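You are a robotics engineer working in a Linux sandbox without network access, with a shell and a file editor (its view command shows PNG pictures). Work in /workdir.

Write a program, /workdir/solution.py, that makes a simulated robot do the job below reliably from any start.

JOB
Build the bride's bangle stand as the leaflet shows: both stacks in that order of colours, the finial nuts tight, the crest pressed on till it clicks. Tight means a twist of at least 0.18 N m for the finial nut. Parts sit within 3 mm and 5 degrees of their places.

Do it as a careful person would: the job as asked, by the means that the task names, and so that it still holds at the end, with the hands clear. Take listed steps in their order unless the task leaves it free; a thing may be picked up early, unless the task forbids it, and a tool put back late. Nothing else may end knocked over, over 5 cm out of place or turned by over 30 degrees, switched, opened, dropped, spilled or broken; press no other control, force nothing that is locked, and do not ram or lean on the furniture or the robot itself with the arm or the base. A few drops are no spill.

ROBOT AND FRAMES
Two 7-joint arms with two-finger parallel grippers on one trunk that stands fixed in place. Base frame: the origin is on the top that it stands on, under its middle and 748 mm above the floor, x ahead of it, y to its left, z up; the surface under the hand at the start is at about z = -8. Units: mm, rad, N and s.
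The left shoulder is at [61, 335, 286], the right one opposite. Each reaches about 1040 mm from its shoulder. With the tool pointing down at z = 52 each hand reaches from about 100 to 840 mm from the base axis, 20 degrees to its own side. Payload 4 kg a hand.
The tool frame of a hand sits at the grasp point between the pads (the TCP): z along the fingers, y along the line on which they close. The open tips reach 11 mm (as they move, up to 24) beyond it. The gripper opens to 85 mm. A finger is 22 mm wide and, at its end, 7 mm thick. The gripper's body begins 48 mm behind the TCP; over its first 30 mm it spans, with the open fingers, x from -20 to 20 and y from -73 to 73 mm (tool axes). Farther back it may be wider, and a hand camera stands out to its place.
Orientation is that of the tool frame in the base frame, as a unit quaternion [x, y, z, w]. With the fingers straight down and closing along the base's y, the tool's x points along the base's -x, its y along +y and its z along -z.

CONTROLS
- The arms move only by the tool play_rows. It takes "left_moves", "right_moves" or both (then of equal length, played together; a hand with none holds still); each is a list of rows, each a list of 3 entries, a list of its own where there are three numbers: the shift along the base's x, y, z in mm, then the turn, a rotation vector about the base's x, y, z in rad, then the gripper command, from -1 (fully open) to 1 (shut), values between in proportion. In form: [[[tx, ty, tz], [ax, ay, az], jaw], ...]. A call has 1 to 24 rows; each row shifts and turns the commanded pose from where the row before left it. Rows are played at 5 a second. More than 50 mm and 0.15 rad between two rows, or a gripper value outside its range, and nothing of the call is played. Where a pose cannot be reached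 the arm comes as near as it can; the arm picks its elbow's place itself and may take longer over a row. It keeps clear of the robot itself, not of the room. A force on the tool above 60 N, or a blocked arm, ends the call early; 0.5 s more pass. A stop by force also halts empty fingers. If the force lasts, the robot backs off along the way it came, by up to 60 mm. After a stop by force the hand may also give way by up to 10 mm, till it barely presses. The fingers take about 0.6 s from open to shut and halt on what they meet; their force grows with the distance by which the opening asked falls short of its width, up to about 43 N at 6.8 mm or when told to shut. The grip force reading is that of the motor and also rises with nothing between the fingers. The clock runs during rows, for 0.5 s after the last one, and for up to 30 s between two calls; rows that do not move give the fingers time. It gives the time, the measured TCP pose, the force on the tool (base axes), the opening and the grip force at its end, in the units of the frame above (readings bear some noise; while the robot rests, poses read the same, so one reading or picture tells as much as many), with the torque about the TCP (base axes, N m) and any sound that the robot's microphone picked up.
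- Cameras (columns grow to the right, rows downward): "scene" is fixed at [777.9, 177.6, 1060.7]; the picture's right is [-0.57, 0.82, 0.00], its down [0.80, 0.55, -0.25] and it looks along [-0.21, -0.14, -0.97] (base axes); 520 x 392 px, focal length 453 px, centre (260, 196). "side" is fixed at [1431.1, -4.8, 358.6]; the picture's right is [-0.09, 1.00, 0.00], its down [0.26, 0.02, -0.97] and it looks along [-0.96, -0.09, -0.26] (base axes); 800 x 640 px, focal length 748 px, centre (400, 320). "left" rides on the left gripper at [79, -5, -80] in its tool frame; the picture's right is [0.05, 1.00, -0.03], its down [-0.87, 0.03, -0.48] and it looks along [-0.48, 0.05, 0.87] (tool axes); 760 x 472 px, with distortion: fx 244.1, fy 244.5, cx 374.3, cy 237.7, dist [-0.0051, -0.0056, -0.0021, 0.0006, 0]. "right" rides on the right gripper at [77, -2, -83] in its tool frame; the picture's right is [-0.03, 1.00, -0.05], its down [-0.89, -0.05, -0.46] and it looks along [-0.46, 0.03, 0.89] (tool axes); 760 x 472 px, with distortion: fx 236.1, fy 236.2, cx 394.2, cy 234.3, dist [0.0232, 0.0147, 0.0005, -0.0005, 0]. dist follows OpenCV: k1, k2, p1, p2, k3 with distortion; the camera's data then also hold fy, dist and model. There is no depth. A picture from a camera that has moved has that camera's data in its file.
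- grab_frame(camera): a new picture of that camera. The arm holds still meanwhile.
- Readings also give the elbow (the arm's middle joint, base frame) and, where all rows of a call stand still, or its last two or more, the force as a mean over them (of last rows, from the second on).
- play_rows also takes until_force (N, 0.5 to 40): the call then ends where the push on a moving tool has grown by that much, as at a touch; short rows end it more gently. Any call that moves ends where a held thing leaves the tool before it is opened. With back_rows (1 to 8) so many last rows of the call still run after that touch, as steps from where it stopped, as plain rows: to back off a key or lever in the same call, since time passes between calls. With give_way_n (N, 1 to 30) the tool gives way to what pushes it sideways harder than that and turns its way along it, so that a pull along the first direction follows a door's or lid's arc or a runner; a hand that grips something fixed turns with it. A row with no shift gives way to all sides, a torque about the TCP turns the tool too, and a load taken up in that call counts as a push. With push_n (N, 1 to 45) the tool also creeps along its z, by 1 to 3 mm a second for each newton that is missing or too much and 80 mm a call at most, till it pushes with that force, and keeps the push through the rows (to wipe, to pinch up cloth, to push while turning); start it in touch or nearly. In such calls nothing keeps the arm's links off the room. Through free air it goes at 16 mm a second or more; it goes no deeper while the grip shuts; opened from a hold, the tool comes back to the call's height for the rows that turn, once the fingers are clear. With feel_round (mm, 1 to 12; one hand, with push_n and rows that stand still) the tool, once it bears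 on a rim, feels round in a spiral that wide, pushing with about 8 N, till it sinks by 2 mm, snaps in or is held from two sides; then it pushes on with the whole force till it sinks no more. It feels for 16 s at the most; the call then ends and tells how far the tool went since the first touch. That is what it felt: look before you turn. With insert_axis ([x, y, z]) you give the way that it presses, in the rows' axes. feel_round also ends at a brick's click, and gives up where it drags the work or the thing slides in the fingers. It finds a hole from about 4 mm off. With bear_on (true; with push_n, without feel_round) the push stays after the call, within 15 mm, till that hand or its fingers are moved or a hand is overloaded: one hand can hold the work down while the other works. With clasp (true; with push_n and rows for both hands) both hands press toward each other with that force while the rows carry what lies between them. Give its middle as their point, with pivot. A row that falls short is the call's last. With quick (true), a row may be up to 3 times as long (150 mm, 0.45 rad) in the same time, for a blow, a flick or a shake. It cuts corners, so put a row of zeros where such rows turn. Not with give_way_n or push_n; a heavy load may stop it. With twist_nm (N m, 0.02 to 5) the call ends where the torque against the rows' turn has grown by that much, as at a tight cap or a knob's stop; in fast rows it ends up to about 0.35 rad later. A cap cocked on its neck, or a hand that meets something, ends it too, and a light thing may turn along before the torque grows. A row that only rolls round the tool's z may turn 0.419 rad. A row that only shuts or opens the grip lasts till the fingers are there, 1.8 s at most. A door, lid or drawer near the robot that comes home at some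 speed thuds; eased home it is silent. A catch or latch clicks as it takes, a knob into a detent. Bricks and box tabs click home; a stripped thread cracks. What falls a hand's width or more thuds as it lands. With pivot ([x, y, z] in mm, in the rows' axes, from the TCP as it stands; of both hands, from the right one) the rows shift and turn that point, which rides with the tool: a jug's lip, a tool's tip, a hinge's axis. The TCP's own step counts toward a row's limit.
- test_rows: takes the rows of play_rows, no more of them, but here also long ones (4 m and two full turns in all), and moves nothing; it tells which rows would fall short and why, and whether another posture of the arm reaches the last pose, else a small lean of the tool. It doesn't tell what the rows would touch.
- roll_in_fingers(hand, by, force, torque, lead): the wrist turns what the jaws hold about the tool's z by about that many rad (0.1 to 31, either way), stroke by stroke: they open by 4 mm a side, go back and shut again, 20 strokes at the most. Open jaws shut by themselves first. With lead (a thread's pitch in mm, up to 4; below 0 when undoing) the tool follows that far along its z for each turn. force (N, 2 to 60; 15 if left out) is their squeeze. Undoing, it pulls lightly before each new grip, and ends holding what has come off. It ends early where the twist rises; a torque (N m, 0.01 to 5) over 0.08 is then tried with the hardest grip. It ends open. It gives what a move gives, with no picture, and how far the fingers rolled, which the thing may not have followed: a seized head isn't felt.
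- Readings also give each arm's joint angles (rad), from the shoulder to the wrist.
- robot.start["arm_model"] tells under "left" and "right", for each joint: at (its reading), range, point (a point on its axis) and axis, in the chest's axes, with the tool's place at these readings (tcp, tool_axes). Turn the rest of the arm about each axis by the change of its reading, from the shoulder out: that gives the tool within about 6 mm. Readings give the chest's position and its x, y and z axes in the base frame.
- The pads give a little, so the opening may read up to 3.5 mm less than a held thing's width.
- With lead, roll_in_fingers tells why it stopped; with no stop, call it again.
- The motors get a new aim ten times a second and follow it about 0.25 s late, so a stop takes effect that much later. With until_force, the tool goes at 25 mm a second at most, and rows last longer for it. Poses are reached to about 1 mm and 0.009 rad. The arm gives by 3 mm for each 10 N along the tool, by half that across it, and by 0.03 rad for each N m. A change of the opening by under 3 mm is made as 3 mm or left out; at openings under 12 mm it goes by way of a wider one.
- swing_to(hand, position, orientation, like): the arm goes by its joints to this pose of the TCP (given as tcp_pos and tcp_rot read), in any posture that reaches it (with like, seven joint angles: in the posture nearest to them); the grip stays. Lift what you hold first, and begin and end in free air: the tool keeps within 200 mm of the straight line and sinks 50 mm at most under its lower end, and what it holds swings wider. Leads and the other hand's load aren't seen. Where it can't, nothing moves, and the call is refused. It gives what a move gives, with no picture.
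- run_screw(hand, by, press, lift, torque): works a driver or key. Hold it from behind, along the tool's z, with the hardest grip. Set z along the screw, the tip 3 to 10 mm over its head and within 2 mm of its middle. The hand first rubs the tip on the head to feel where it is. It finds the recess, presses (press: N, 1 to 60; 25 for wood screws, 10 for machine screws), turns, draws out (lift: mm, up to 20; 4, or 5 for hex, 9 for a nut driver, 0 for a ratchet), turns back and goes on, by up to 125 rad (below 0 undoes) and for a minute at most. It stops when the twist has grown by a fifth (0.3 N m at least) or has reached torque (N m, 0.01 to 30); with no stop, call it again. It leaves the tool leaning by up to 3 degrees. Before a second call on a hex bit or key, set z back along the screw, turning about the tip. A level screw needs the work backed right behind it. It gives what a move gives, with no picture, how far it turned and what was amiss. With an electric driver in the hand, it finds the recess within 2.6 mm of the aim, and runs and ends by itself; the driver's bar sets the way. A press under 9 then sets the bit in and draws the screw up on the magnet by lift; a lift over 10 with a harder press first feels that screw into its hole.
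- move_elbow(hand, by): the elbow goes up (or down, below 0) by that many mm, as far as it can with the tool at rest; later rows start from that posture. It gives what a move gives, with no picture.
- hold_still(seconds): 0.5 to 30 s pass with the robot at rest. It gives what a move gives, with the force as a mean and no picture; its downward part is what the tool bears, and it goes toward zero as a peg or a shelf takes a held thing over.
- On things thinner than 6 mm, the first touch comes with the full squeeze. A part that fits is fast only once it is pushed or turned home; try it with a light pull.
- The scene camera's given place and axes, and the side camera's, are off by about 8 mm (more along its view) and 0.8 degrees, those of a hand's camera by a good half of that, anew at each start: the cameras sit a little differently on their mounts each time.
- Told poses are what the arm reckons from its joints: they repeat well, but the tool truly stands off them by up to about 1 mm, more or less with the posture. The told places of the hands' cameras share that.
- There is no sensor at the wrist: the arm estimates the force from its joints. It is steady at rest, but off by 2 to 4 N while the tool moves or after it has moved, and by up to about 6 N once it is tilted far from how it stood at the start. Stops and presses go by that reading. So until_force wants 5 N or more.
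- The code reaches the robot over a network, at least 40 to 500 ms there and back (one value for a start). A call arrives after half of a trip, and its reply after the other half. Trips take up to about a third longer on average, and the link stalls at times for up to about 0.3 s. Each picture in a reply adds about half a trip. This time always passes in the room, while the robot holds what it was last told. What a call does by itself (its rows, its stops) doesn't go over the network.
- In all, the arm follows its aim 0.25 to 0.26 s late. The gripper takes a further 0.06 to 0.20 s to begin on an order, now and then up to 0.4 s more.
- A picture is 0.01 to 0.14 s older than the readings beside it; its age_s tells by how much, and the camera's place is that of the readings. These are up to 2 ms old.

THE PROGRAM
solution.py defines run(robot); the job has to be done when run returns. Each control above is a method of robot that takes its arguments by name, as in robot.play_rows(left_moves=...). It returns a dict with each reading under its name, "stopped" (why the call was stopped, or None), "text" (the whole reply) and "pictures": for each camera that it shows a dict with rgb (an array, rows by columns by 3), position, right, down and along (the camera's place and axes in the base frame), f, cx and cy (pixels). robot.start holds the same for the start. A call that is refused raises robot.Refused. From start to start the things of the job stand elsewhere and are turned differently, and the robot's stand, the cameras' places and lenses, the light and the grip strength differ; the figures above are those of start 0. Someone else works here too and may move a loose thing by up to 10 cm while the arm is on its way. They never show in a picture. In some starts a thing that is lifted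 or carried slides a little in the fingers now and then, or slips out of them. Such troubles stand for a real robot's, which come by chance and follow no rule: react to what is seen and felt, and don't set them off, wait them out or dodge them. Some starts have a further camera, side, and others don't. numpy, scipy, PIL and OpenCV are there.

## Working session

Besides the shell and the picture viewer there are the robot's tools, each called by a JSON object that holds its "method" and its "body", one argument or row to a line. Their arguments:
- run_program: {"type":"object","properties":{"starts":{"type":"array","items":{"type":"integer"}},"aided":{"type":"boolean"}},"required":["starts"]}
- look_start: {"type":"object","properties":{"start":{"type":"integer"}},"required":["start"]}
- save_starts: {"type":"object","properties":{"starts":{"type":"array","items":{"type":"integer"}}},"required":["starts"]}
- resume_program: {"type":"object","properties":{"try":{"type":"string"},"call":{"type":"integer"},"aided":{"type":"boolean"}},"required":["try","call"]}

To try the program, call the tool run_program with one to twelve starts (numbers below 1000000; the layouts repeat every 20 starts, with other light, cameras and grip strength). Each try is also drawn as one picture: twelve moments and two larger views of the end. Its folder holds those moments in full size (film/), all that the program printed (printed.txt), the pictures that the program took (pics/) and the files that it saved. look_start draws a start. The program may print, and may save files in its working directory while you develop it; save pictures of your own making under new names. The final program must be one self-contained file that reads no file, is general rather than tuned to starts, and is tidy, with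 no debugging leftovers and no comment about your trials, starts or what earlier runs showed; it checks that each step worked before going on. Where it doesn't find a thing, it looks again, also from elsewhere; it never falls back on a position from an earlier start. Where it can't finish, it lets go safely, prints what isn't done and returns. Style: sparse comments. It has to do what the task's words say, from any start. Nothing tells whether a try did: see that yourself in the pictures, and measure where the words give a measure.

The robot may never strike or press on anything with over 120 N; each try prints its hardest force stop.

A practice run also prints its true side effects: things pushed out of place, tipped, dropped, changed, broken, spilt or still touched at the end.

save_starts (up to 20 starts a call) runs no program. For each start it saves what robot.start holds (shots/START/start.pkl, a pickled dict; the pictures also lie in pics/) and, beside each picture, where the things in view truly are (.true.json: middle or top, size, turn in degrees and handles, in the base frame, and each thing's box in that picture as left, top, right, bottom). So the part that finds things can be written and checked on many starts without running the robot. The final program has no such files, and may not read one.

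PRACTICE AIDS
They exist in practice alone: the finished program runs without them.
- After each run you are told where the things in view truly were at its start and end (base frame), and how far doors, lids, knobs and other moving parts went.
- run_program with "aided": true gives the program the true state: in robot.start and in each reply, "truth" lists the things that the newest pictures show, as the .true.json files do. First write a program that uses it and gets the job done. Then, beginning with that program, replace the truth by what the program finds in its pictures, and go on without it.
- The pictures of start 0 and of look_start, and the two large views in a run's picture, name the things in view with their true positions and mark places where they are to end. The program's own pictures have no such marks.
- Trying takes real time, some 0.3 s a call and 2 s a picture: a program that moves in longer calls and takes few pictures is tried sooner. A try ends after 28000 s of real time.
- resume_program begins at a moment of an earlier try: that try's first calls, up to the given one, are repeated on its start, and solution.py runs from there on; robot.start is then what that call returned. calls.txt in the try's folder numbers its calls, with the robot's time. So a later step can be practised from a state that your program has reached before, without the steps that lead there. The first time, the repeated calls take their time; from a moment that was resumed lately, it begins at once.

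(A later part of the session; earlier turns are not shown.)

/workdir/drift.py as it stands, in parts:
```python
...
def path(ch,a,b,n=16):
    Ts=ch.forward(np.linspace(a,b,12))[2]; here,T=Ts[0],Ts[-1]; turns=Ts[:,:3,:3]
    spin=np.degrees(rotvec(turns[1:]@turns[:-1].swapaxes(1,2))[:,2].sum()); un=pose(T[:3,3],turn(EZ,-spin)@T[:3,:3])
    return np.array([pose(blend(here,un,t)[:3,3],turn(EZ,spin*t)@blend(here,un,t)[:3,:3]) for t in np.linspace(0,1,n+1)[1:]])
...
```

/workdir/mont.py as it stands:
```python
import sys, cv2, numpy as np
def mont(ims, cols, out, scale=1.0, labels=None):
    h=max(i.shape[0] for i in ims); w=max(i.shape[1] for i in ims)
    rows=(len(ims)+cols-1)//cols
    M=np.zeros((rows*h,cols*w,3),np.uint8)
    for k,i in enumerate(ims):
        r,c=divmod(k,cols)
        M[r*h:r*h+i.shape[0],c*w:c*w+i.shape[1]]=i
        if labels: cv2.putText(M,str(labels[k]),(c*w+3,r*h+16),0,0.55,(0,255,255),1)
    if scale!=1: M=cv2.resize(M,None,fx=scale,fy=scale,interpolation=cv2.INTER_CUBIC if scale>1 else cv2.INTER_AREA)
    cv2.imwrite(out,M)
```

```bash
cd /workdir && sed -n 312,410p src/f_scene.py; cat lg.py; cat job0.py; cat exp/stress.py
```

```text
        return chosen

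    def find_leaflet(self, views, points):
        points = points[(points[:, 2] > 25) & (points[:, 2] < 275) & (norm(points[:, :2] - [300, 0]) < 600)]
        normals = np.array([R[:, 2] for R in yaws(0.5, first=turn(EY, LEAFLET_SLOPE))])
        votes = np.array([np.histogram(points @ n, np.arange(-900, 901, 2))[0] for n in normals], float)
        votes = ndimage.gaussian_filter(votes, 1.0)
        k, offset = np.unravel_index(votes.argmax(), votes.shape)
        normal, points = normals[k], points[abs(points @ normals[k] - (2 * offset - 899)) < 4]
        if len(points) < 12:
            raise Trouble("the leaflet is not in sight")
        for limit in (2.5, 1.5):
            middle = points.mean(0)
            along = np.cross(EZ, normal)
            normal = unit(normal - along * np.polyfit((points - middle) @ along, (points - middle) @ normal, 1)[0])
            points = points[np.argsort(abs((points - middle) @ normal))[:max(12, np.sum(abs((points - middle) @ normal) < limit))]]
        T = frame(points.mean(0), normal, np.cross(EZ, normal))
        T = shifted(T, T[:3, 1] * (self.level + LEAFLET_MIDDLE - T[2, 3]) / T[2, 1])
        views = best_views(T[:3, 3], [view for view in views if unit(view.eye - T[:3, 3]) @ normal > 0.35], 8)
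        across = apply(inv(T), points)[:, 0]
        shifts = grid(span(12, 1.2), span(15, 1.2), [0]) @ T[:3, :3].T
        tried = []
        for size in (0.975, 1.0, 1.025):
            sheet = make_sheet(size)
            for x in span(216, 24):
                if np.mean(abs(across - x) < LEAFLET_HALF[0] + 15) > 0.93:
                    tried.append((size, Thing("leaflet", sheet, T @ pose(x * EX), berth=3.0)))
                    search(tried[-1][1], views[:5], UPRIGHT, shifts)
        if not tried:
            raise Trouble("the leaflet is not in sight")
        size, leaflet = max(tried, key=lambda trial: trial[1].quality)
        for _ in range(2):
            size *= fit(leaflet, views, SIZED, stiffness=[0.02, 0.02, 0.3, 100, 50, 300, 1])
            leaflet.body = make_sheet(size)
        log("leaflet", leaflet.p, leaflet.axis, size, leaflet.quality, len(points)) #DEV
        self.leaflet = leaflet
        self.things += [leaflet, make_easel(leaflet, self.level)]

    def icon_places(self):
        return apply(self.leaflet.T, np.insert(LEAFLET_ICONS, 2, 0, 1) * self.leaflet.body.bounds.high[0] / LEAFLET_HALF[0])

    def read_icon(self, place, views):
        """The hue of the bangle that the leaflet shows at that place, or None."""
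        axes = self.leaflet.T[:3, :3].T
        patch = place + grid(span(8, 0.5), span(4.5, 0.5), [0]) @ axes
        paper = place + grid(np.arange(-48, -22, 2), span(5, 1), [0]) @ axes
        facing = [view for view in views if angle(view.eye - place, axes[2]) < 60 and norm(view.eye - place) < 310]
        for view in best_views(place, facing, 3):
            (icon, seen), (white, shown) = (view.sample(view.project(points)[None]) for points in (patch, paper))
            if seen.all() and shown.all():
                white = np.median(white[0], 0)
                h = hues(icon[0], view.cast if white.max() > 248 else np.log(white + 10))
                warm, yellow, _ = np.median(h[h[:, 2] < np.percentile(h[:, 2], 55)], 0)
                log("icon", np.array([warm, yellow]), white, norm(view.eye - place)) #DEV
                return warm, yellow
        return None

    def felt_spots(self, views):
        """Places where the trays' felt shows inside bangles."""
        plan = Plan(views, self.level + 19, *AREA, 2.0, self.screens())
        rings = plan.sweep(self.kit["red"], UPRIGHT, ~plan.footprint(self.of("leaflet", "robot"), 20), 9, 0.2)
        if len(rings) < 3:
            raise Trouble("the bangles are not in sight")
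        return np.concatenate([T[:3, 3] - 11 * EZ + 8 * circle(6) for T in rings])

    def locate_base(self, views, low=AREA[0], high=AREA[1]):
        plan = Plan(views, self.level + 18, low, high, 2.0, [t for t in self.screens() if t not in self.fitted])
        free = ~plan.footprint(self.of("leaflet", "easel", "robot"), 30)
        found = [Thing("base", self.kit["base"], T, berth=1.0) for T in plan.sweep(self.kit["base"], yaws(3, 180), free, 3, 0.1)]
        for base in found:
            base.T[2, 3] = self.level
            search(base, self.views_of(base, views, 6) or views, [turn(EZ, a) for a in span(3, 1)],
                   grid(span(5, 1.25), span(5, 1.25), [0] if self.base else span(9, 3)))
        if not found:
            raise Trouble("the stand's base is not in sight")
        return max(found, key=lambda base: base.quality)

    def move_base(self, T):
        for thing in self.fitted:
            thing.T = T @ inv(self.base.T) @ thing.T
        self.base.T = T

    def follow_base(self, views, guess=None):
        """Refits the base with all that is on it; False if the views do not show it there."""
        before = self.base.T
        if guess:
            self.move_base(min(guess.T, guess.T @ HALF_TURN, key=lambda T: gap(T, before)[1]))
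        others = [thing for thing in self.things if thing is not self.base]
        trial = Thing("base", self.base.body, self.base.T)
        search(trial, views, [turn(EZ, a) for a in span(4.5, 1.5)], grid(span(6, 1), span(6, 1), [0]), others)
        fit(trial, views, LEVEL, others, (3, 2, 1.5), (0.02, 0.02, 1.0, 0.02))
        log("   base", trial.quality, trial.p - before[:3, 3], gap(trial.T, before)[1]) #DEV
        found = trial.quality > LEAST_QUALITY["base"]
        self.move_base(trial.T if found else before)
        return found

    def measure_base(self, views):
        """Takes the kit's size and the table's height from the base."""
        for _ in range(3):
import sys,glob,re
run=sorted(glob.glob(f'runs/*{sys.argv[1]}'))[-1]; lo,hi=int(sys.argv[2]),int(sys.argv[3]); skip=sys.argv[4] if len(sys.argv)>4 else 'glide|swing dq'
last=None
for l in open(run+'/log.txt'):
    m=re.match(r'\[(\d+) (\d+)s \d+r\] *(.*)',l)
    if not m: print(l.rstrip()); continue
    if lo<=int(m[1])<=hi and not re.search(skip,l):
        t=re.sub(r' +',' ',m[3]).replace('[ ','[').replace(' ]',']')
        if t.startswith('TROUBLE'): t='TROUBLE '+t[-90:]
        if t.startswith('STOP'): t=t[:90]
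        if t.startswith('plan') and '-q' not in sys.argv: t=t.split(' q [')[0]
        print(m[1] if m[1]!=last else '  ',t); last=m[1]
from fake import *
def job_at(run,k):
    S,d=ck(run,k); F=Fake(0); F.start=d['start']; job=Job(F); c=job.cell; c.state.update(d['state']); load_scene(c.scene,d['scene']); job.order=d['order']
    c.active=[a for a in c.arms if a.name==d['active']][0]
    for a,x in zip(c.arms,d['arms']): a.mount,a.cast=x[:2]
    return job,c,c.scene,d

class Dropper:
    def __init__(self, robot):
        self.r = robot; self.start = robot.start; self.Refused = robot.Refused; self.left = 0
        self.rng = np.random.default_rng(int(robot.start['pictures']['left']['rgb'].sum()))
    def __getattr__(self, name): return getattr(self.r, name)
    def play_rows(self, **kw):
        arm = self.job.cell.active
        if arm and arm.load and len(kw) == 1 and self.left and self.rng.random() < (0.12 if arm.load.kind in COLOURS else 0.2):
            (key, rows), = kw.items(); k = self.rng.integers(len(rows)); jaw = rows[0][2]; wide = 1 - (arm.width + 5) / 42.5
            self.left -= 1
            self.r.play_rows(**{key: (rows[:k] + [[a, b, wide] for a, b, _ in (rows[k:] + [[[0, 0, 0]] * 3] * 3)[:3]])[-24:]})
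            r = self.r.play_rows(**{key: [[[0, 0, 0], [0, 0, 0], jaw]]})
            log("DROP", arm.load.kind, r[arm.name + '_tcp_pos'])
            return r
        return self.r.play_rows(**kw)

def run(robot):
    robot = Dropper(Spy(robot))
    job = robot.job = Job(robot)
    whole = job.fit_nut
    def fit_nut(x):
        if x > 0 and robot.start['pictures']['left']['rgb'].sum() % 3 == 0: return whole(x)
        job.fit_part("nut", job.seat(x, BAR_TOP + THREAD_RUN, POST_TOP - BAR_TOP - THREAD_RUN), job.set_on_thread)
    job.fit_nut = fit_nut
    steps = list(job.steps())
    try:
        while steps:
            len(steps) < 19 and job.save(18 - len(steps)); log("==", steps[0][0])
            robot.left = 1 if 'bangle' in steps[0][0] else 2
            for left in range(7, -1, -1):
                try:
                    if left < 7: job.recover()
                    job.cell.seek_missing(); steps[0][1](); break
                except Trouble as t:
                    log("   TROUBLE", traceback.format_exc(limit=-3).replace("\n", " ")[-330:])
                    if not left: raise
            steps.pop(0)
        print("built")
    except Trouble as trouble:
        print(f"{_D['calls']} Stopped because {trouble}: {steps[0][0]}")
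    except Exception: log(traceback.format_exc()); print(traceback.format_exc()[-400:])
    finally:
        job.finish()
    log("END", len(steps), time.process_time(), resource.getrusage(0).ru_maxrss)
```

```bash
cd /workdir && for n in 24 29 20; do echo "=== $n"; tail -8 runs/016_start$n/printed.txt | cut -c1-250; ls runs/016_start$n | tr '\n' ' ' | cut -c1-600; echo; done
```

```text
=== 24
257 Stopped because the velvet roll cannot be grasped: velvet roll 2
calls.txt ck_0_92.pkl ck_1_195.pkl film film.png log.txt pics printed.txt replies.txt solution.py views.pkl 

=== 29
903 Stopped because the cross bar cannot be grasped: cross bar
calls.txt ck_0_86.pkl ck_10_604.pkl ck_11_650.pkl ck_12_680.pkl ck_13_731.pkl ck_14_782.pkl ck_1_232.pkl ck_2_360.pkl ck_3_382.pkl ck_4_406.pkl ck_5_433.pkl ck_6_454.pkl ck_7_501.pkl ck_8_528.pkl ck_9_577.pkl film film.png log.txt pics printed.txt replies.txt solution.py views.pkl 

=== 20
1217 Stopped because the crest cannot be grasped: crest
calls.txt ck_0_89.pkl ck_10_596.pkl ck_11_620.pkl ck_12_642.pkl ck_13_665.pkl ck_14_736.pkl ck_15_806.pkl ck_16_954.pkl ck_17_1076.pkl ck_1_112.pkl ck_2_190.pkl ck_3_218.pkl ck_4_241.pkl ck_5_292.pkl ck_6_368.pkl ck_7_448.pkl ck_8_524.pkl ck_9_546.pkl film film.png log.txt pics printed.txt replies.txt solution.py views.pkl 
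```

```bash
cd /workdir && python3 lg.py 016_start24 195 260 | cut -c1-220 | head -60; echo ======; python3 lg.py 016_start29 782 905 | cut -c1-220 | head -70
```

```text
195 sits 0.67 [0.04 0.07 0.08] 0.21
   seen roll [495.68 23.65 58.71] [-0. -0. 1.] q 0.67 foot 19.66 [0.18 -0.34 3.81] 0.0 1
   == checkpoint 1
   == velvet roll 2
   REARRANGE roll
204 seen roll [317.01 43.44 16.43] [0.16 0.99 -0.] q 0.82 foot 1.08 [0.22 -0.38 3.9] 0.0 3
   TROUBLE e {NAMES[kind]} cannot be grasped") <run_path>.Trouble: the velvet roll cannot be grasped 
205 REARRANGE roll
215 seen roll [316.94 43.66 16.68] [0.16 0.99 0.] q 0.82 foot 1.2 [0.22 -0.39 3.93] 0.01 3
   TROUBLE e {NAMES[kind]} cannot be grasped") <run_path>.Trouble: the velvet roll cannot be grasped 
216 REARRANGE roll
222 seen roll [316.75 43.2 16.36] [0.16 0.99 0.] q 0.82 foot 1.02 [0.24 -0.41 4.01] 0.0 3
   TROUBLE e {NAMES[kind]} cannot be grasped") <run_path>.Trouble: the velvet roll cannot be grasped 
223 REARRANGE roll
229 seen roll [316.91 43.24 16.62] [0.16 0.99 0.] q 0.82 foot 1.16 [0.24 -0.41 4.01] 0.02 3
   TROUBLE e {NAMES[kind]} cannot be grasped") <run_path>.Trouble: the velvet roll cannot be grasped 
230 REARRANGE roll
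236 seen roll [316.93 43.63 16.6] [0.16 0.99 -0.] q 0.82 foot 1.21 [0.24 -0.41 3.97] 0.03 3
   TROUBLE e {NAMES[kind]} cannot be grasped") <run_path>.Trouble: the velvet roll cannot be grasped 
237 REARRANGE roll
243 seen roll [317.08 43.59 16.88] [0.16 0.99 0.] q 0.81 foot 1.54 [0.24 -0.41 3.99] 0.01 3
   TROUBLE e {NAMES[kind]} cannot be grasped") <run_path>.Trouble: the velvet roll cannot be grasped 
244 REARRANGE roll
250 seen roll [316.94 43.62 16.67] [0.16 0.99 -0.] q 0.8 foot 1.31 [0.24 -0.41 3.99] 0.01 3
   TROUBLE e {NAMES[kind]} cannot be grasped") <run_path>.Trouble: the velvet roll cannot be grasped 
251 REARRANGE roll
257 seen roll [317.03 43.5 16.83] [0.16 0.99 -0.] q 0.82 foot 1.46 [0.24 -0.41 3.95] 0.02 3
   TROUBLE e {NAMES[kind]} cannot be grasped") <run_path>.Trouble: the velvet roll cannot be grasped 
260 END 17 76.7 359760
======
782 sits 0.65 [0.05 -0.24 0.22] 0.56
   seen gold [497.49 -4.18 100.23] [-0. -0.01 1.] q 0.65 foot 96.28 [0.33 0.53 4.37] 0.73 1
   == checkpoint 14
   == cross bar
788 seen bar [707.64 201.05 13.47] [-0.08 -0.02 1.] q 0.74 foot 8.04 [0.33 0.19 4.47] 0.45 2
   plan bar left cost 1.83 slack 15.0 take [705.99 200.69 33.47] [-0.35 -0.93 -0.05] 4.82 leave [446.75 -22.15 141.08] 0.0
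790 lower [-0.09 0.31 -0.57] [0. 0.8 2.5] 43.5
791 grip bar 27.94 28.2 49.1 [-0.19 0.41 0.63] [0.1 1.2 2.2]
794 STOP play_rows stopped in row 7 (left hand): the held thing left the tool; the commanded p
   HEARD thud
   SLIPPED [537.97 55.97 147.52]
795 TROUBLE slipped out of the fingers") <run_path>.Slipped: the cross bar slipped out of the fingers 
807 seen bar [535.3 54.62 155.3] [-0. 0. 1.] q 0.2 foot 155.56 [0.16 0.16 4.75] 0.35 2
   seen bar [581.79 95.18 8.28] [0. -0. 1.] q 0.74 foot 8.54 [0.31 0.23 4.5] 0.51 3
   seen bar [603.43 94.61 8.16] [0. 0. -1.] q 0.43 foot 8.42 [0.33 0.28 4.58] 0.58 3
   seen bar [556. 94.98 8.69] [0. 0. -1.] q 0.47 foot 8.95 [0.23 0.29 4.81] 0.64 4
   seen bar [581.79 95.18 8.28] [-0. 0. 1.] q 0.74 foot 8.54 [0.31 0.23 4.5] 0.51 3
   seen bar [603.66 93.91 7.83] [-0.01 -0.05 -1.] q 0.44 foot 7.06 [0.38 0.27 4.51] 0.58 3
   seen bar [560.07 94.93 8.58] [0. 0. -1.] q 0.47 foot 8.84 [0.25 0.31 4.81] 0.68 4
   seen bar [596.22 -13.54 16.32] [-0.89 -0.45 0.04] q 0.49 foot -1.97 [0.01 -0.06 4.68] 0.49 3
   sought bar [537.97 55.97 4.73] found
813 seen bar [582.02 95.14 8.25] [0. -0. 1.] q 0.72 foot 8.51 [0.3 0.27 4.57] 0.57 2
   plan bar left cost 1.41 slack 15.0 take [582.02 95.14 28.32] [-0.02 -1. -0.] 0.0 leave [446.75 -22.15 141.08] 0.0
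815 lower [-0.52 -0.34 -0.12] [0.2 1.4 2.9] 42.9
816 grip bar 27.94 28.2 48.9 [-0.52 -0.24 0.08] [0.1 1.4 2.8]
820 DROP bar [446.4, -22.5, 190.6]
   SLIPPED [446.91 -22.28 170.45]
823 sits 0.18 [0.16 0.03 -0.03] 0.44
   seen bar [446.91 -22.12 120.98] [0.01 0. 1.] q 0.18 foot 120.77 [0.22 0.12 4.11] 0.32 1
826 sits 0.17 [0.41 -0.43 0.08] 0.24
   seen bar [447.16 -22.58 121.09] [0. -0. 1.] q 0.17 foot 121.16 [0.23 -0.11 3.99] 0.24 2
829 sits 0.17 [0.55 -0.51 0.21] 0.32
   seen bar [447.29 -22.66 121.22] [0. -0. 1.] q 0.17 foot 121.3 [0.24 -0.13 3.95] 0.21 3
837 base 0.54 [0.07 -0.42 0.03] 0.03
839 sits 0.15 [0.19 0.22 -0.04] 0.12
   seen bar [447.01 -22.35 121.] [0. 0. 1.] q 0.15 foot 121.13 [0.25 -0.14 4.13] 0.18 1
842 sits 0.2 [0.37 0.13 -0.16] 0.55
   seen bar [447.19 -22.44 120.88] [0. 0.01 1.] q 0.2 foot 120.59 [0.24 -0.02 4.1] 0.16 2
845 sits 0.18 [0.16 -0.09 -0.01] 0.31
   seen bar [446.98 -22.66 121.03] [-0. 0. 1.] q 0.18 foot 121.14 [0.23 -0.09 4.08] 0.16 3
855 seen bar [558.76 19.73 7.97] [-0. -0. -1.] q 0.27 foot 8.23 [0.18 0.18 5.06] 0.62 2
   seen bar [549.08 51.57 9.34] [-0. 0. -1.] q 0.32 foot 9.6 [0.19 0.19 4.88] 0.37 2
   seen bar [553.24 31.12 10.] [-0.21 -0.17 -0.96] q 0.28 foot 1.79 [0.19 0.18 4.97] 0.51 2
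   seen bar [457.54 88.79 -0.42] [0. 0. -1.] q 0.8 foot -0.16 [0.32 0.14 4.45] 0.28 2
   seen bar [559.56 20.15 5.04] [0. 0. -1.] q 0.29 foot 5.3 [0.18 0.18 5.05] 0.61 2
   seen bar [549.13 44.51 3.83] [-0.2 -0.15 -0.97] q 0.32 foot -3.34 [0.19 0.18 4.95] 0.43 2
   sought bar [446.91 -22.28 4.73] found
   TROUBLE } does not sit in its place") <run_path>.Trouble: the cross bar does not sit in its place 
856 REARRANGE bar
865 seen bar [457.54 88.78 0.36] [-0. 0. -1.] q 0.69 foot 0.62 [0.35 0.14 4.1] 0.48 3
   TROUBLE the {NAMES[kind]} cannot be grasped") <run_path>.Trouble: the cross bar cannot be grasped 
866 REARRANGE bar
874 seen bar [457.55 88.92 0.2] [0. -0. -1.] q 0.74 foot 0.47 [0.33 0.14 4.1] 0.45 3
   TROUBLE the {NAMES[kind]} cannot be grasped") <run_path>.Trouble: the cross bar cannot be grasped 
875 REARRANGE bar
881 seen bar [457.44 89.01 0.06] [0. -0. -1.] q 0.78 foot 0.32 [0.3 0.13 4.37] 0.28 3
   TROUBLE the {NAMES[kind]} cannot be grasped") <run_path>.Trouble: the cross bar cannot be grasped 
882 REARRANGE bar
888 seen bar [457.55 88.68 0.78] [0. 0. -1.] q 0.78 foot 1.04 [0.32 0.15 4.34] 0.33 3
   TROUBLE the {NAMES[kind]} cannot be grasped") <run_path>.Trouble: the cross bar cannot be grasped 
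889 REARRANGE bar
896 seen bar [457.66 88.62 0.48] [-0. 0. -1.] q 0.77 foot 0.74 [0.3 0.16 4.38] 0.3 3
   TROUBLE the {NAMES[kind]} cannot be grasped") <run_path>.Trouble: the cross bar cannot be grasped 
897 REARRANGE bar
903 seen bar [457.2 88.75 0.54] [-0. 0. -1.] q 0.77 foot 0.8 [0.31 0.16 4.21] 0.29 3
   TROUBLE the {NAMES[kind]} cannot be grasped") <run_path>.Trouble: the cross bar cannot be grasped 
```

```bash
cd /workdir && ls runs/016_start24/film runs/016_start24/pics | tail -30 | tr '\n' ' '; cat last.py; cat ov.py; cat dev.py
```

```text
255_right.json 255_right.png 257_right.json 257_right.png 260_right.json 260_right.png 263_right.json 263_right.png 265_right.json 265_right.png 267_right.json 267_right.png 270_right.json 270_right.png 272_right.json 272_right.png 274_right.json 274_right.png 278_right.json 278_right.png 280_right.json 280_right.png 282_right.json 282_right.png 285_right.json 285_right.png 287_right.json 287_right.png 289_right.json 289_right.png from dev import *
import glob,sys
def last(run):
    L=[]; f=open(f'runs/{run}/views.pkl','rb') if os.path.exists(f'runs/{run}/views.pkl') else None
    p=sorted(glob.glob(f'runs/{run}/pics/*.png'),key=lambda s:int(os.path.basename(s).split('_')[0]))[-1]
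    im=cv2.imread(p); cv2.putText(im,run,(5,20),0,0.7,(0,255,255),2); return im
ims=[last(R_('start'+r)) for r in sys.argv[1:]]
while len(ims)%2: ims.append(ims[0]*0)
cv2.imwrite('v/a.png',np.vstack([np.hstack(ims[i:i+2]) for i in range(0,len(ims),2)]))
# ov.py RUN kind lo hi [half] : overlays of things of that kind (as logged with the NEXT view) 
from dev import *
run,kind,lo,hi=sys.argv[1],sys.argv[2],int(sys.argv[3]),int(sys.argv[4]); half=float(sys.argv[5]) if len(sys.argv)>5 else 50; size=int(sys.argv[6]) if len(sys.argv)>6 else 400
V=load_views(run,lo,hi); ims=[];lab=[]
for n,v in V.items():
    r=v.rec; kit=make_kit(r['size']); th=[Thing(k,kit[k],T) for k,T in r['things'] if k in kit]
    held=[Thing(r['load'],kit[r['load']],r['T']@r['hold'])] if r['load'] else []
    c=[t for t in held+th if kind in(t.kind,family(t.kind))]
    if not c: continue
    t=min(c,key=lambda t:norm(t.middle-apply(r['T'],60*EZ)))
    near=[t]+[o for o in held+th if o is not t and norm(o.middle-t.middle)<half+o.reach]
    ims.append(overlay(v,near,t.middle,half,size)); lab.append(n)
mont(ims,min(len(ims),max(1,1300//size)),'v/a.png',labels=lab); print(r['size'])
import glob, json, pickle, sys, os, time
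import numpy as np, cv2
np.set_printoptions(precision=2,suppress=True,linewidth=200)
from mont import mont
for _f in sorted(glob.glob('/workdir/src/[a-y]_*.py')):
    exec(compile(open(_f).read(),_f,'exec'))
def pic(path):
    d=json.load(open(path[:-4]+'.json')); d['rgb']=cv2.imread(path)[...,::-1]; return d
def start(s): return pickle.load(open(f'/workdir/shots/{s}/start.pkl','rb'))
def truth(s):
    th={}
    for f in glob.glob(f'/workdir/shots/{s%20}/pics/*.true.json'):
        for t in json.load(open(f))['things']: th[(t['name'],tuple(t['centre']))]=t
    return list(th.values())
def bgr(a): return np.ascontiguousarray(np.clip(a,0,255).astype(np.uint8)[...,::-1])
def load_views(run,lo=0,hi=1e9):
    out={}; f=open(f'/workdir/runs/{run}/views.pkl','rb'); recs=[]
    while True:
        try: recs.append(pickle.load(f))
        except EOFError: break
    mounts={r['hand']:r['mount'] for r in recs}; casts={r['hand']:r.get('cast',0) for r in recs}
    files=sorted([f for f in glob.glob(f'/workdir/runs/{run}/pics/*.png') if not os.path.basename(f).startswith('000_') and f.endswith(('left.png','right.png'))],key=lambda f:int(os.path.basename(f).split('_')[0]))
    for r,f in zip(recs,files):
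        if not lo<=r['n']<=hi: continue
        v=View(pic(f),mounts[r['hand']],casts[r['hand']]); v.hide(r['T'],r['width']); v.rec=r; v.n=r['n']; out[r['n']]=v
    return out
def facing(v,p,half,k,gamma=.8,up=EZ):
    F=frame(p,np.array(p)-v.eye,np.cross(np.array(p)-v.eye,up))
    u,w=np.meshgrid(*[np.arange(-half,half,1/k)]*2)
    px=v.project(apply(F,np.stack([u,w,0*u],-1))).astype(np.float32)
    return bgr(255*(cv2.remap(v.rgb,px,None,cv2.INTER_CUBIC)/255)**gamma)
def ortho(v,F,ur,vr,k,step=10,gamma=.7):
    u,w=np.meshgrid(np.arange(*ur,1/k),np.arange(vr[1],vr[0],-1/k))
    im=cv2.remap(v.rgb,v.project(apply(F,np.stack([u,w,0*u],-1))).astype(np.float32),None,cv2.INTER_CUBIC); im=bgr(255*(im/255)**gamma)
    if step:
      for a in range(-500,500,step):
        for b in range(-500,500,step): cv2.circle(im,(int((a-ur[0])*k),int((vr[1]-b)*k)),1,(0,0,255) if a*b==0 else (0,255,0),-1)
    return im
def overlay(v,things,p=None,half=40,size=300,others=(),gamma=.75):
    if p is None: b=things[0].body.bounds; p=apply(things[0].T,(b.low+b.high)/2)
    k=size/2/half; im=facing(v,p,half,k,gamma)[:size,:size].copy(); F=frame(p,np.array(p)-v.eye,np.cross(np.array(p)-v.eye,EZ))
    for t in things:
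        P=apply(inv(F),apply(t.T,outline(t,v,others,400)[0])); d=norm(np.array(p)-v.eye)
        for q in (P[:,:2]*d/(d+P[:,2:])+half)*k: cv2.circle(im,tuple(np.round(q*8).astype(int).tolist()),5,(255,255,0),-1,cv2.LINE_AA,3)
    return im
def draw_plan(plan,things):
    im=bgr(255*(plan.rgb/255)**.8)
    for t in things:
        if t.kind=='table': continue
        for so in t.body.solids: cv2.polylines(im,[cv2.convexHull(np.round(plan.project(apply(t.T,so.corners()))*8).astype(np.int32))],True,(255,255,0),1,cv2.LINE_AA,3)
        if t.kind not in('robot','tray','easel','rest'): cv2.putText(im,t.kind[:2] if t.kind in COLOURS else t.kind,tuple((plan.project(t.middle)+([-8,4] if t.kind in COLOURS else [8,-8])).astype(int).tolist()),0,.4,(255,255,255),1)
    return im
def scene_of(run,f='scene.pkl'): return load_scene(Scene([(60,330),(60,-330)]),pickle.load(open(f'/workdir/runs/{run}/{f}','rb')))
def table_pic(S,V,step=1.2,w=1000,h=470):
    P=Plan(V,S.level+16,*AREA,step,S.of('leaflet','robot')); im=draw_plan(P,S.things)
    x=S.leaflet.T[:2,0]; y=np.array([x[1],-x[0]]); c=P.project(np.mean([t.p for t in S.of('tray')],0))-y*20; w,h=int(w/step),int(h/step)
    return cv2.warpAffine(im,np.column_stack([-x,y,c+x*w/2-y*h/2]),(w,h),flags=cv2.INTER_LINEAR|cv2.WARP_INVERSE_MAP)
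def ck(run,k=0):
    f=sorted(glob.glob(f'/workdir/runs/{run}/ck_{k}_*.pkl'))[0]; d=pickle.load(open(f,'rb'))
    return load_scene(Scene([(60,330),(60,-330)]),d['scene']),d
def R_(s): return os.path.basename(sorted(glob.glob(f'/workdir/runs/*{s}'))[-1])
```

```bash
cd /workdir && python3 - <<'E'
import glob,cv2,numpy as np,os
ims=[]
for n in (24,29,20,26):
    f=sorted(glob.glob(f'runs/016_start{n}/film/*'))
    print(f[-3:])
    p=sorted(glob.glob(f'runs/016_start{n}/pics/*.png'),key=lambda s:int(os.path.basename(s).split('_')[0]))[-1]
    im=cv2.imread(p); cv2.putText(im,str(n),(5,20),0,0.7,(0,255,255),2); ims.append(im)
cv2.imwrite('v/a.png',np.vstack([np.hstack(ims[:2]),np.hstack(ims[2:])]))
E
python3 lg.py 016_start20 1076 1220 | grep -v "seen " | cut -c1-220 | head -50
```

```text
['runs/016_start24/film/09_258s.png', 'runs/016_start24/film/10_304s.png', 'runs/016_start24/film/11_342s.png']
['runs/016_start29/film/09_865s.png', 'runs/016_start29/film/10_1013s.png', 'runs/016_start29/film/11_1145s.png']
['runs/016_start20/film/09_1325s.png', 'runs/016_start20/film/10_1651s.png', 'runs/016_start20/film/11_2023s.png']
['runs/016_start26/film/09_1089s.png', 'runs/016_start26/film/10_1278s.png', 'runs/016_start26/film/11_1440s.png']
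1076 sits 0.43 [0.11 -0.17 0.23] 0.36
   == checkpoint 17
   == crest
   REARRANGE crest
   plan crest right cost 4.88 slack 15.0 take [587.63 -325.3 23.57] [-0.8 -0.51 -0.31] 19.85 leave [334.48 173.4 28.83] 3.0
1094 lower [-0.63 0.4 -0.17] [0.5 -1.3 -0.2] 49.5
1095 grip crest 34.14 33.7 27.5 [-0.63 0.3 -0.17] [0.5 -1.1 0.]
1097 DROP crest [587.2, -325.0, 48.0]
   TROUBLE d]} slipped out of the fingers") <run_path>.Slipped: the crest slipped out of the fingers 
   sought crest [588.97 -315.27 2.02] found
   plan crest right cost 7.87 slack 15.0 take [590.68 -331.98 22.93] [-0.87 -0.4 -0.29] 51.36 leave [605.93 -294.46 40.32] 60.0
1117 lower [0.52 -0.02 -0.03] [-0.7 -2.3 0.] 49.5
1118 grip crest 34.14 33.7 27.2 [0.52 -0.02 0.17] [-0.6 -2.3 0.2]
1124 hold crest 0.61 [-0.19 0.27 -0.05] [0.23 -0.4 0.07] 0.61 [-0.27 0.25 0.02] [0.23 -0.43 0.06] 
1126 hold crest 0.57 [0.23 -0.18 0.17] [0.18 0.18 -0.05] 0.6 [1.52 -0.2 -1.49] [0.22 1.29 -0.09] 
1132 lower [0.28 0.26 2.33] [-2. -1.3 3.9] 33.7
   plan crest right cost 2.26 slack 15.0 take [600.56 -271.56 46.82] [0.28 -0.96 0.] 0.0 leave [426.11 -89.76 150.49] 0.0
1144 lower [0.34 -0.14 0.18] [1.7 -0.6 0.5] 20.8
1145 grip crest 5.02 5.6 37.9 [0.54 -0.04 0.48] [1.3 0.1 0.4]
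1150 DROP crest [411.7, -179.9, 157.7]
   SLIPPED [411.16 -179.68 142.05]
1151 TROUBLE d]} slipped out of the fingers") <run_path>.Slipped: the crest slipped out of the fingers 
   sought crest [411.16 -179.68 2.02] found
   REARRANGE crest
   TROUBLE e(f"the {NAMES[kind]} cannot be grasped") <run_path>.Trouble: the crest cannot be grasped 
1173 REARRANGE crest
   TROUBLE e(f"the {NAMES[kind]} cannot be grasped") <run_path>.Trouble: the crest cannot be grasped 
1181 REARRANGE crest
   TROUBLE e(f"the {NAMES[kind]} cannot be grasped") <run_path>.Trouble: the crest cannot be grasped 
1189 REARRANGE crest
   TROUBLE e(f"the {NAMES[kind]} cannot be grasped") <run_path>.Trouble: the crest cannot be grasped 
1198 REARRANGE crest
   TROUBLE e(f"the {NAMES[kind]} cannot be grasped") <run_path>.Trouble: the crest cannot be grasped 
1208 REARRANGE crest
   TROUBLE e(f"the {NAMES[kind]} cannot be grasped") <run_path>.Trouble: the crest cannot be grasped 
1220 END 1 324.0 359616
```

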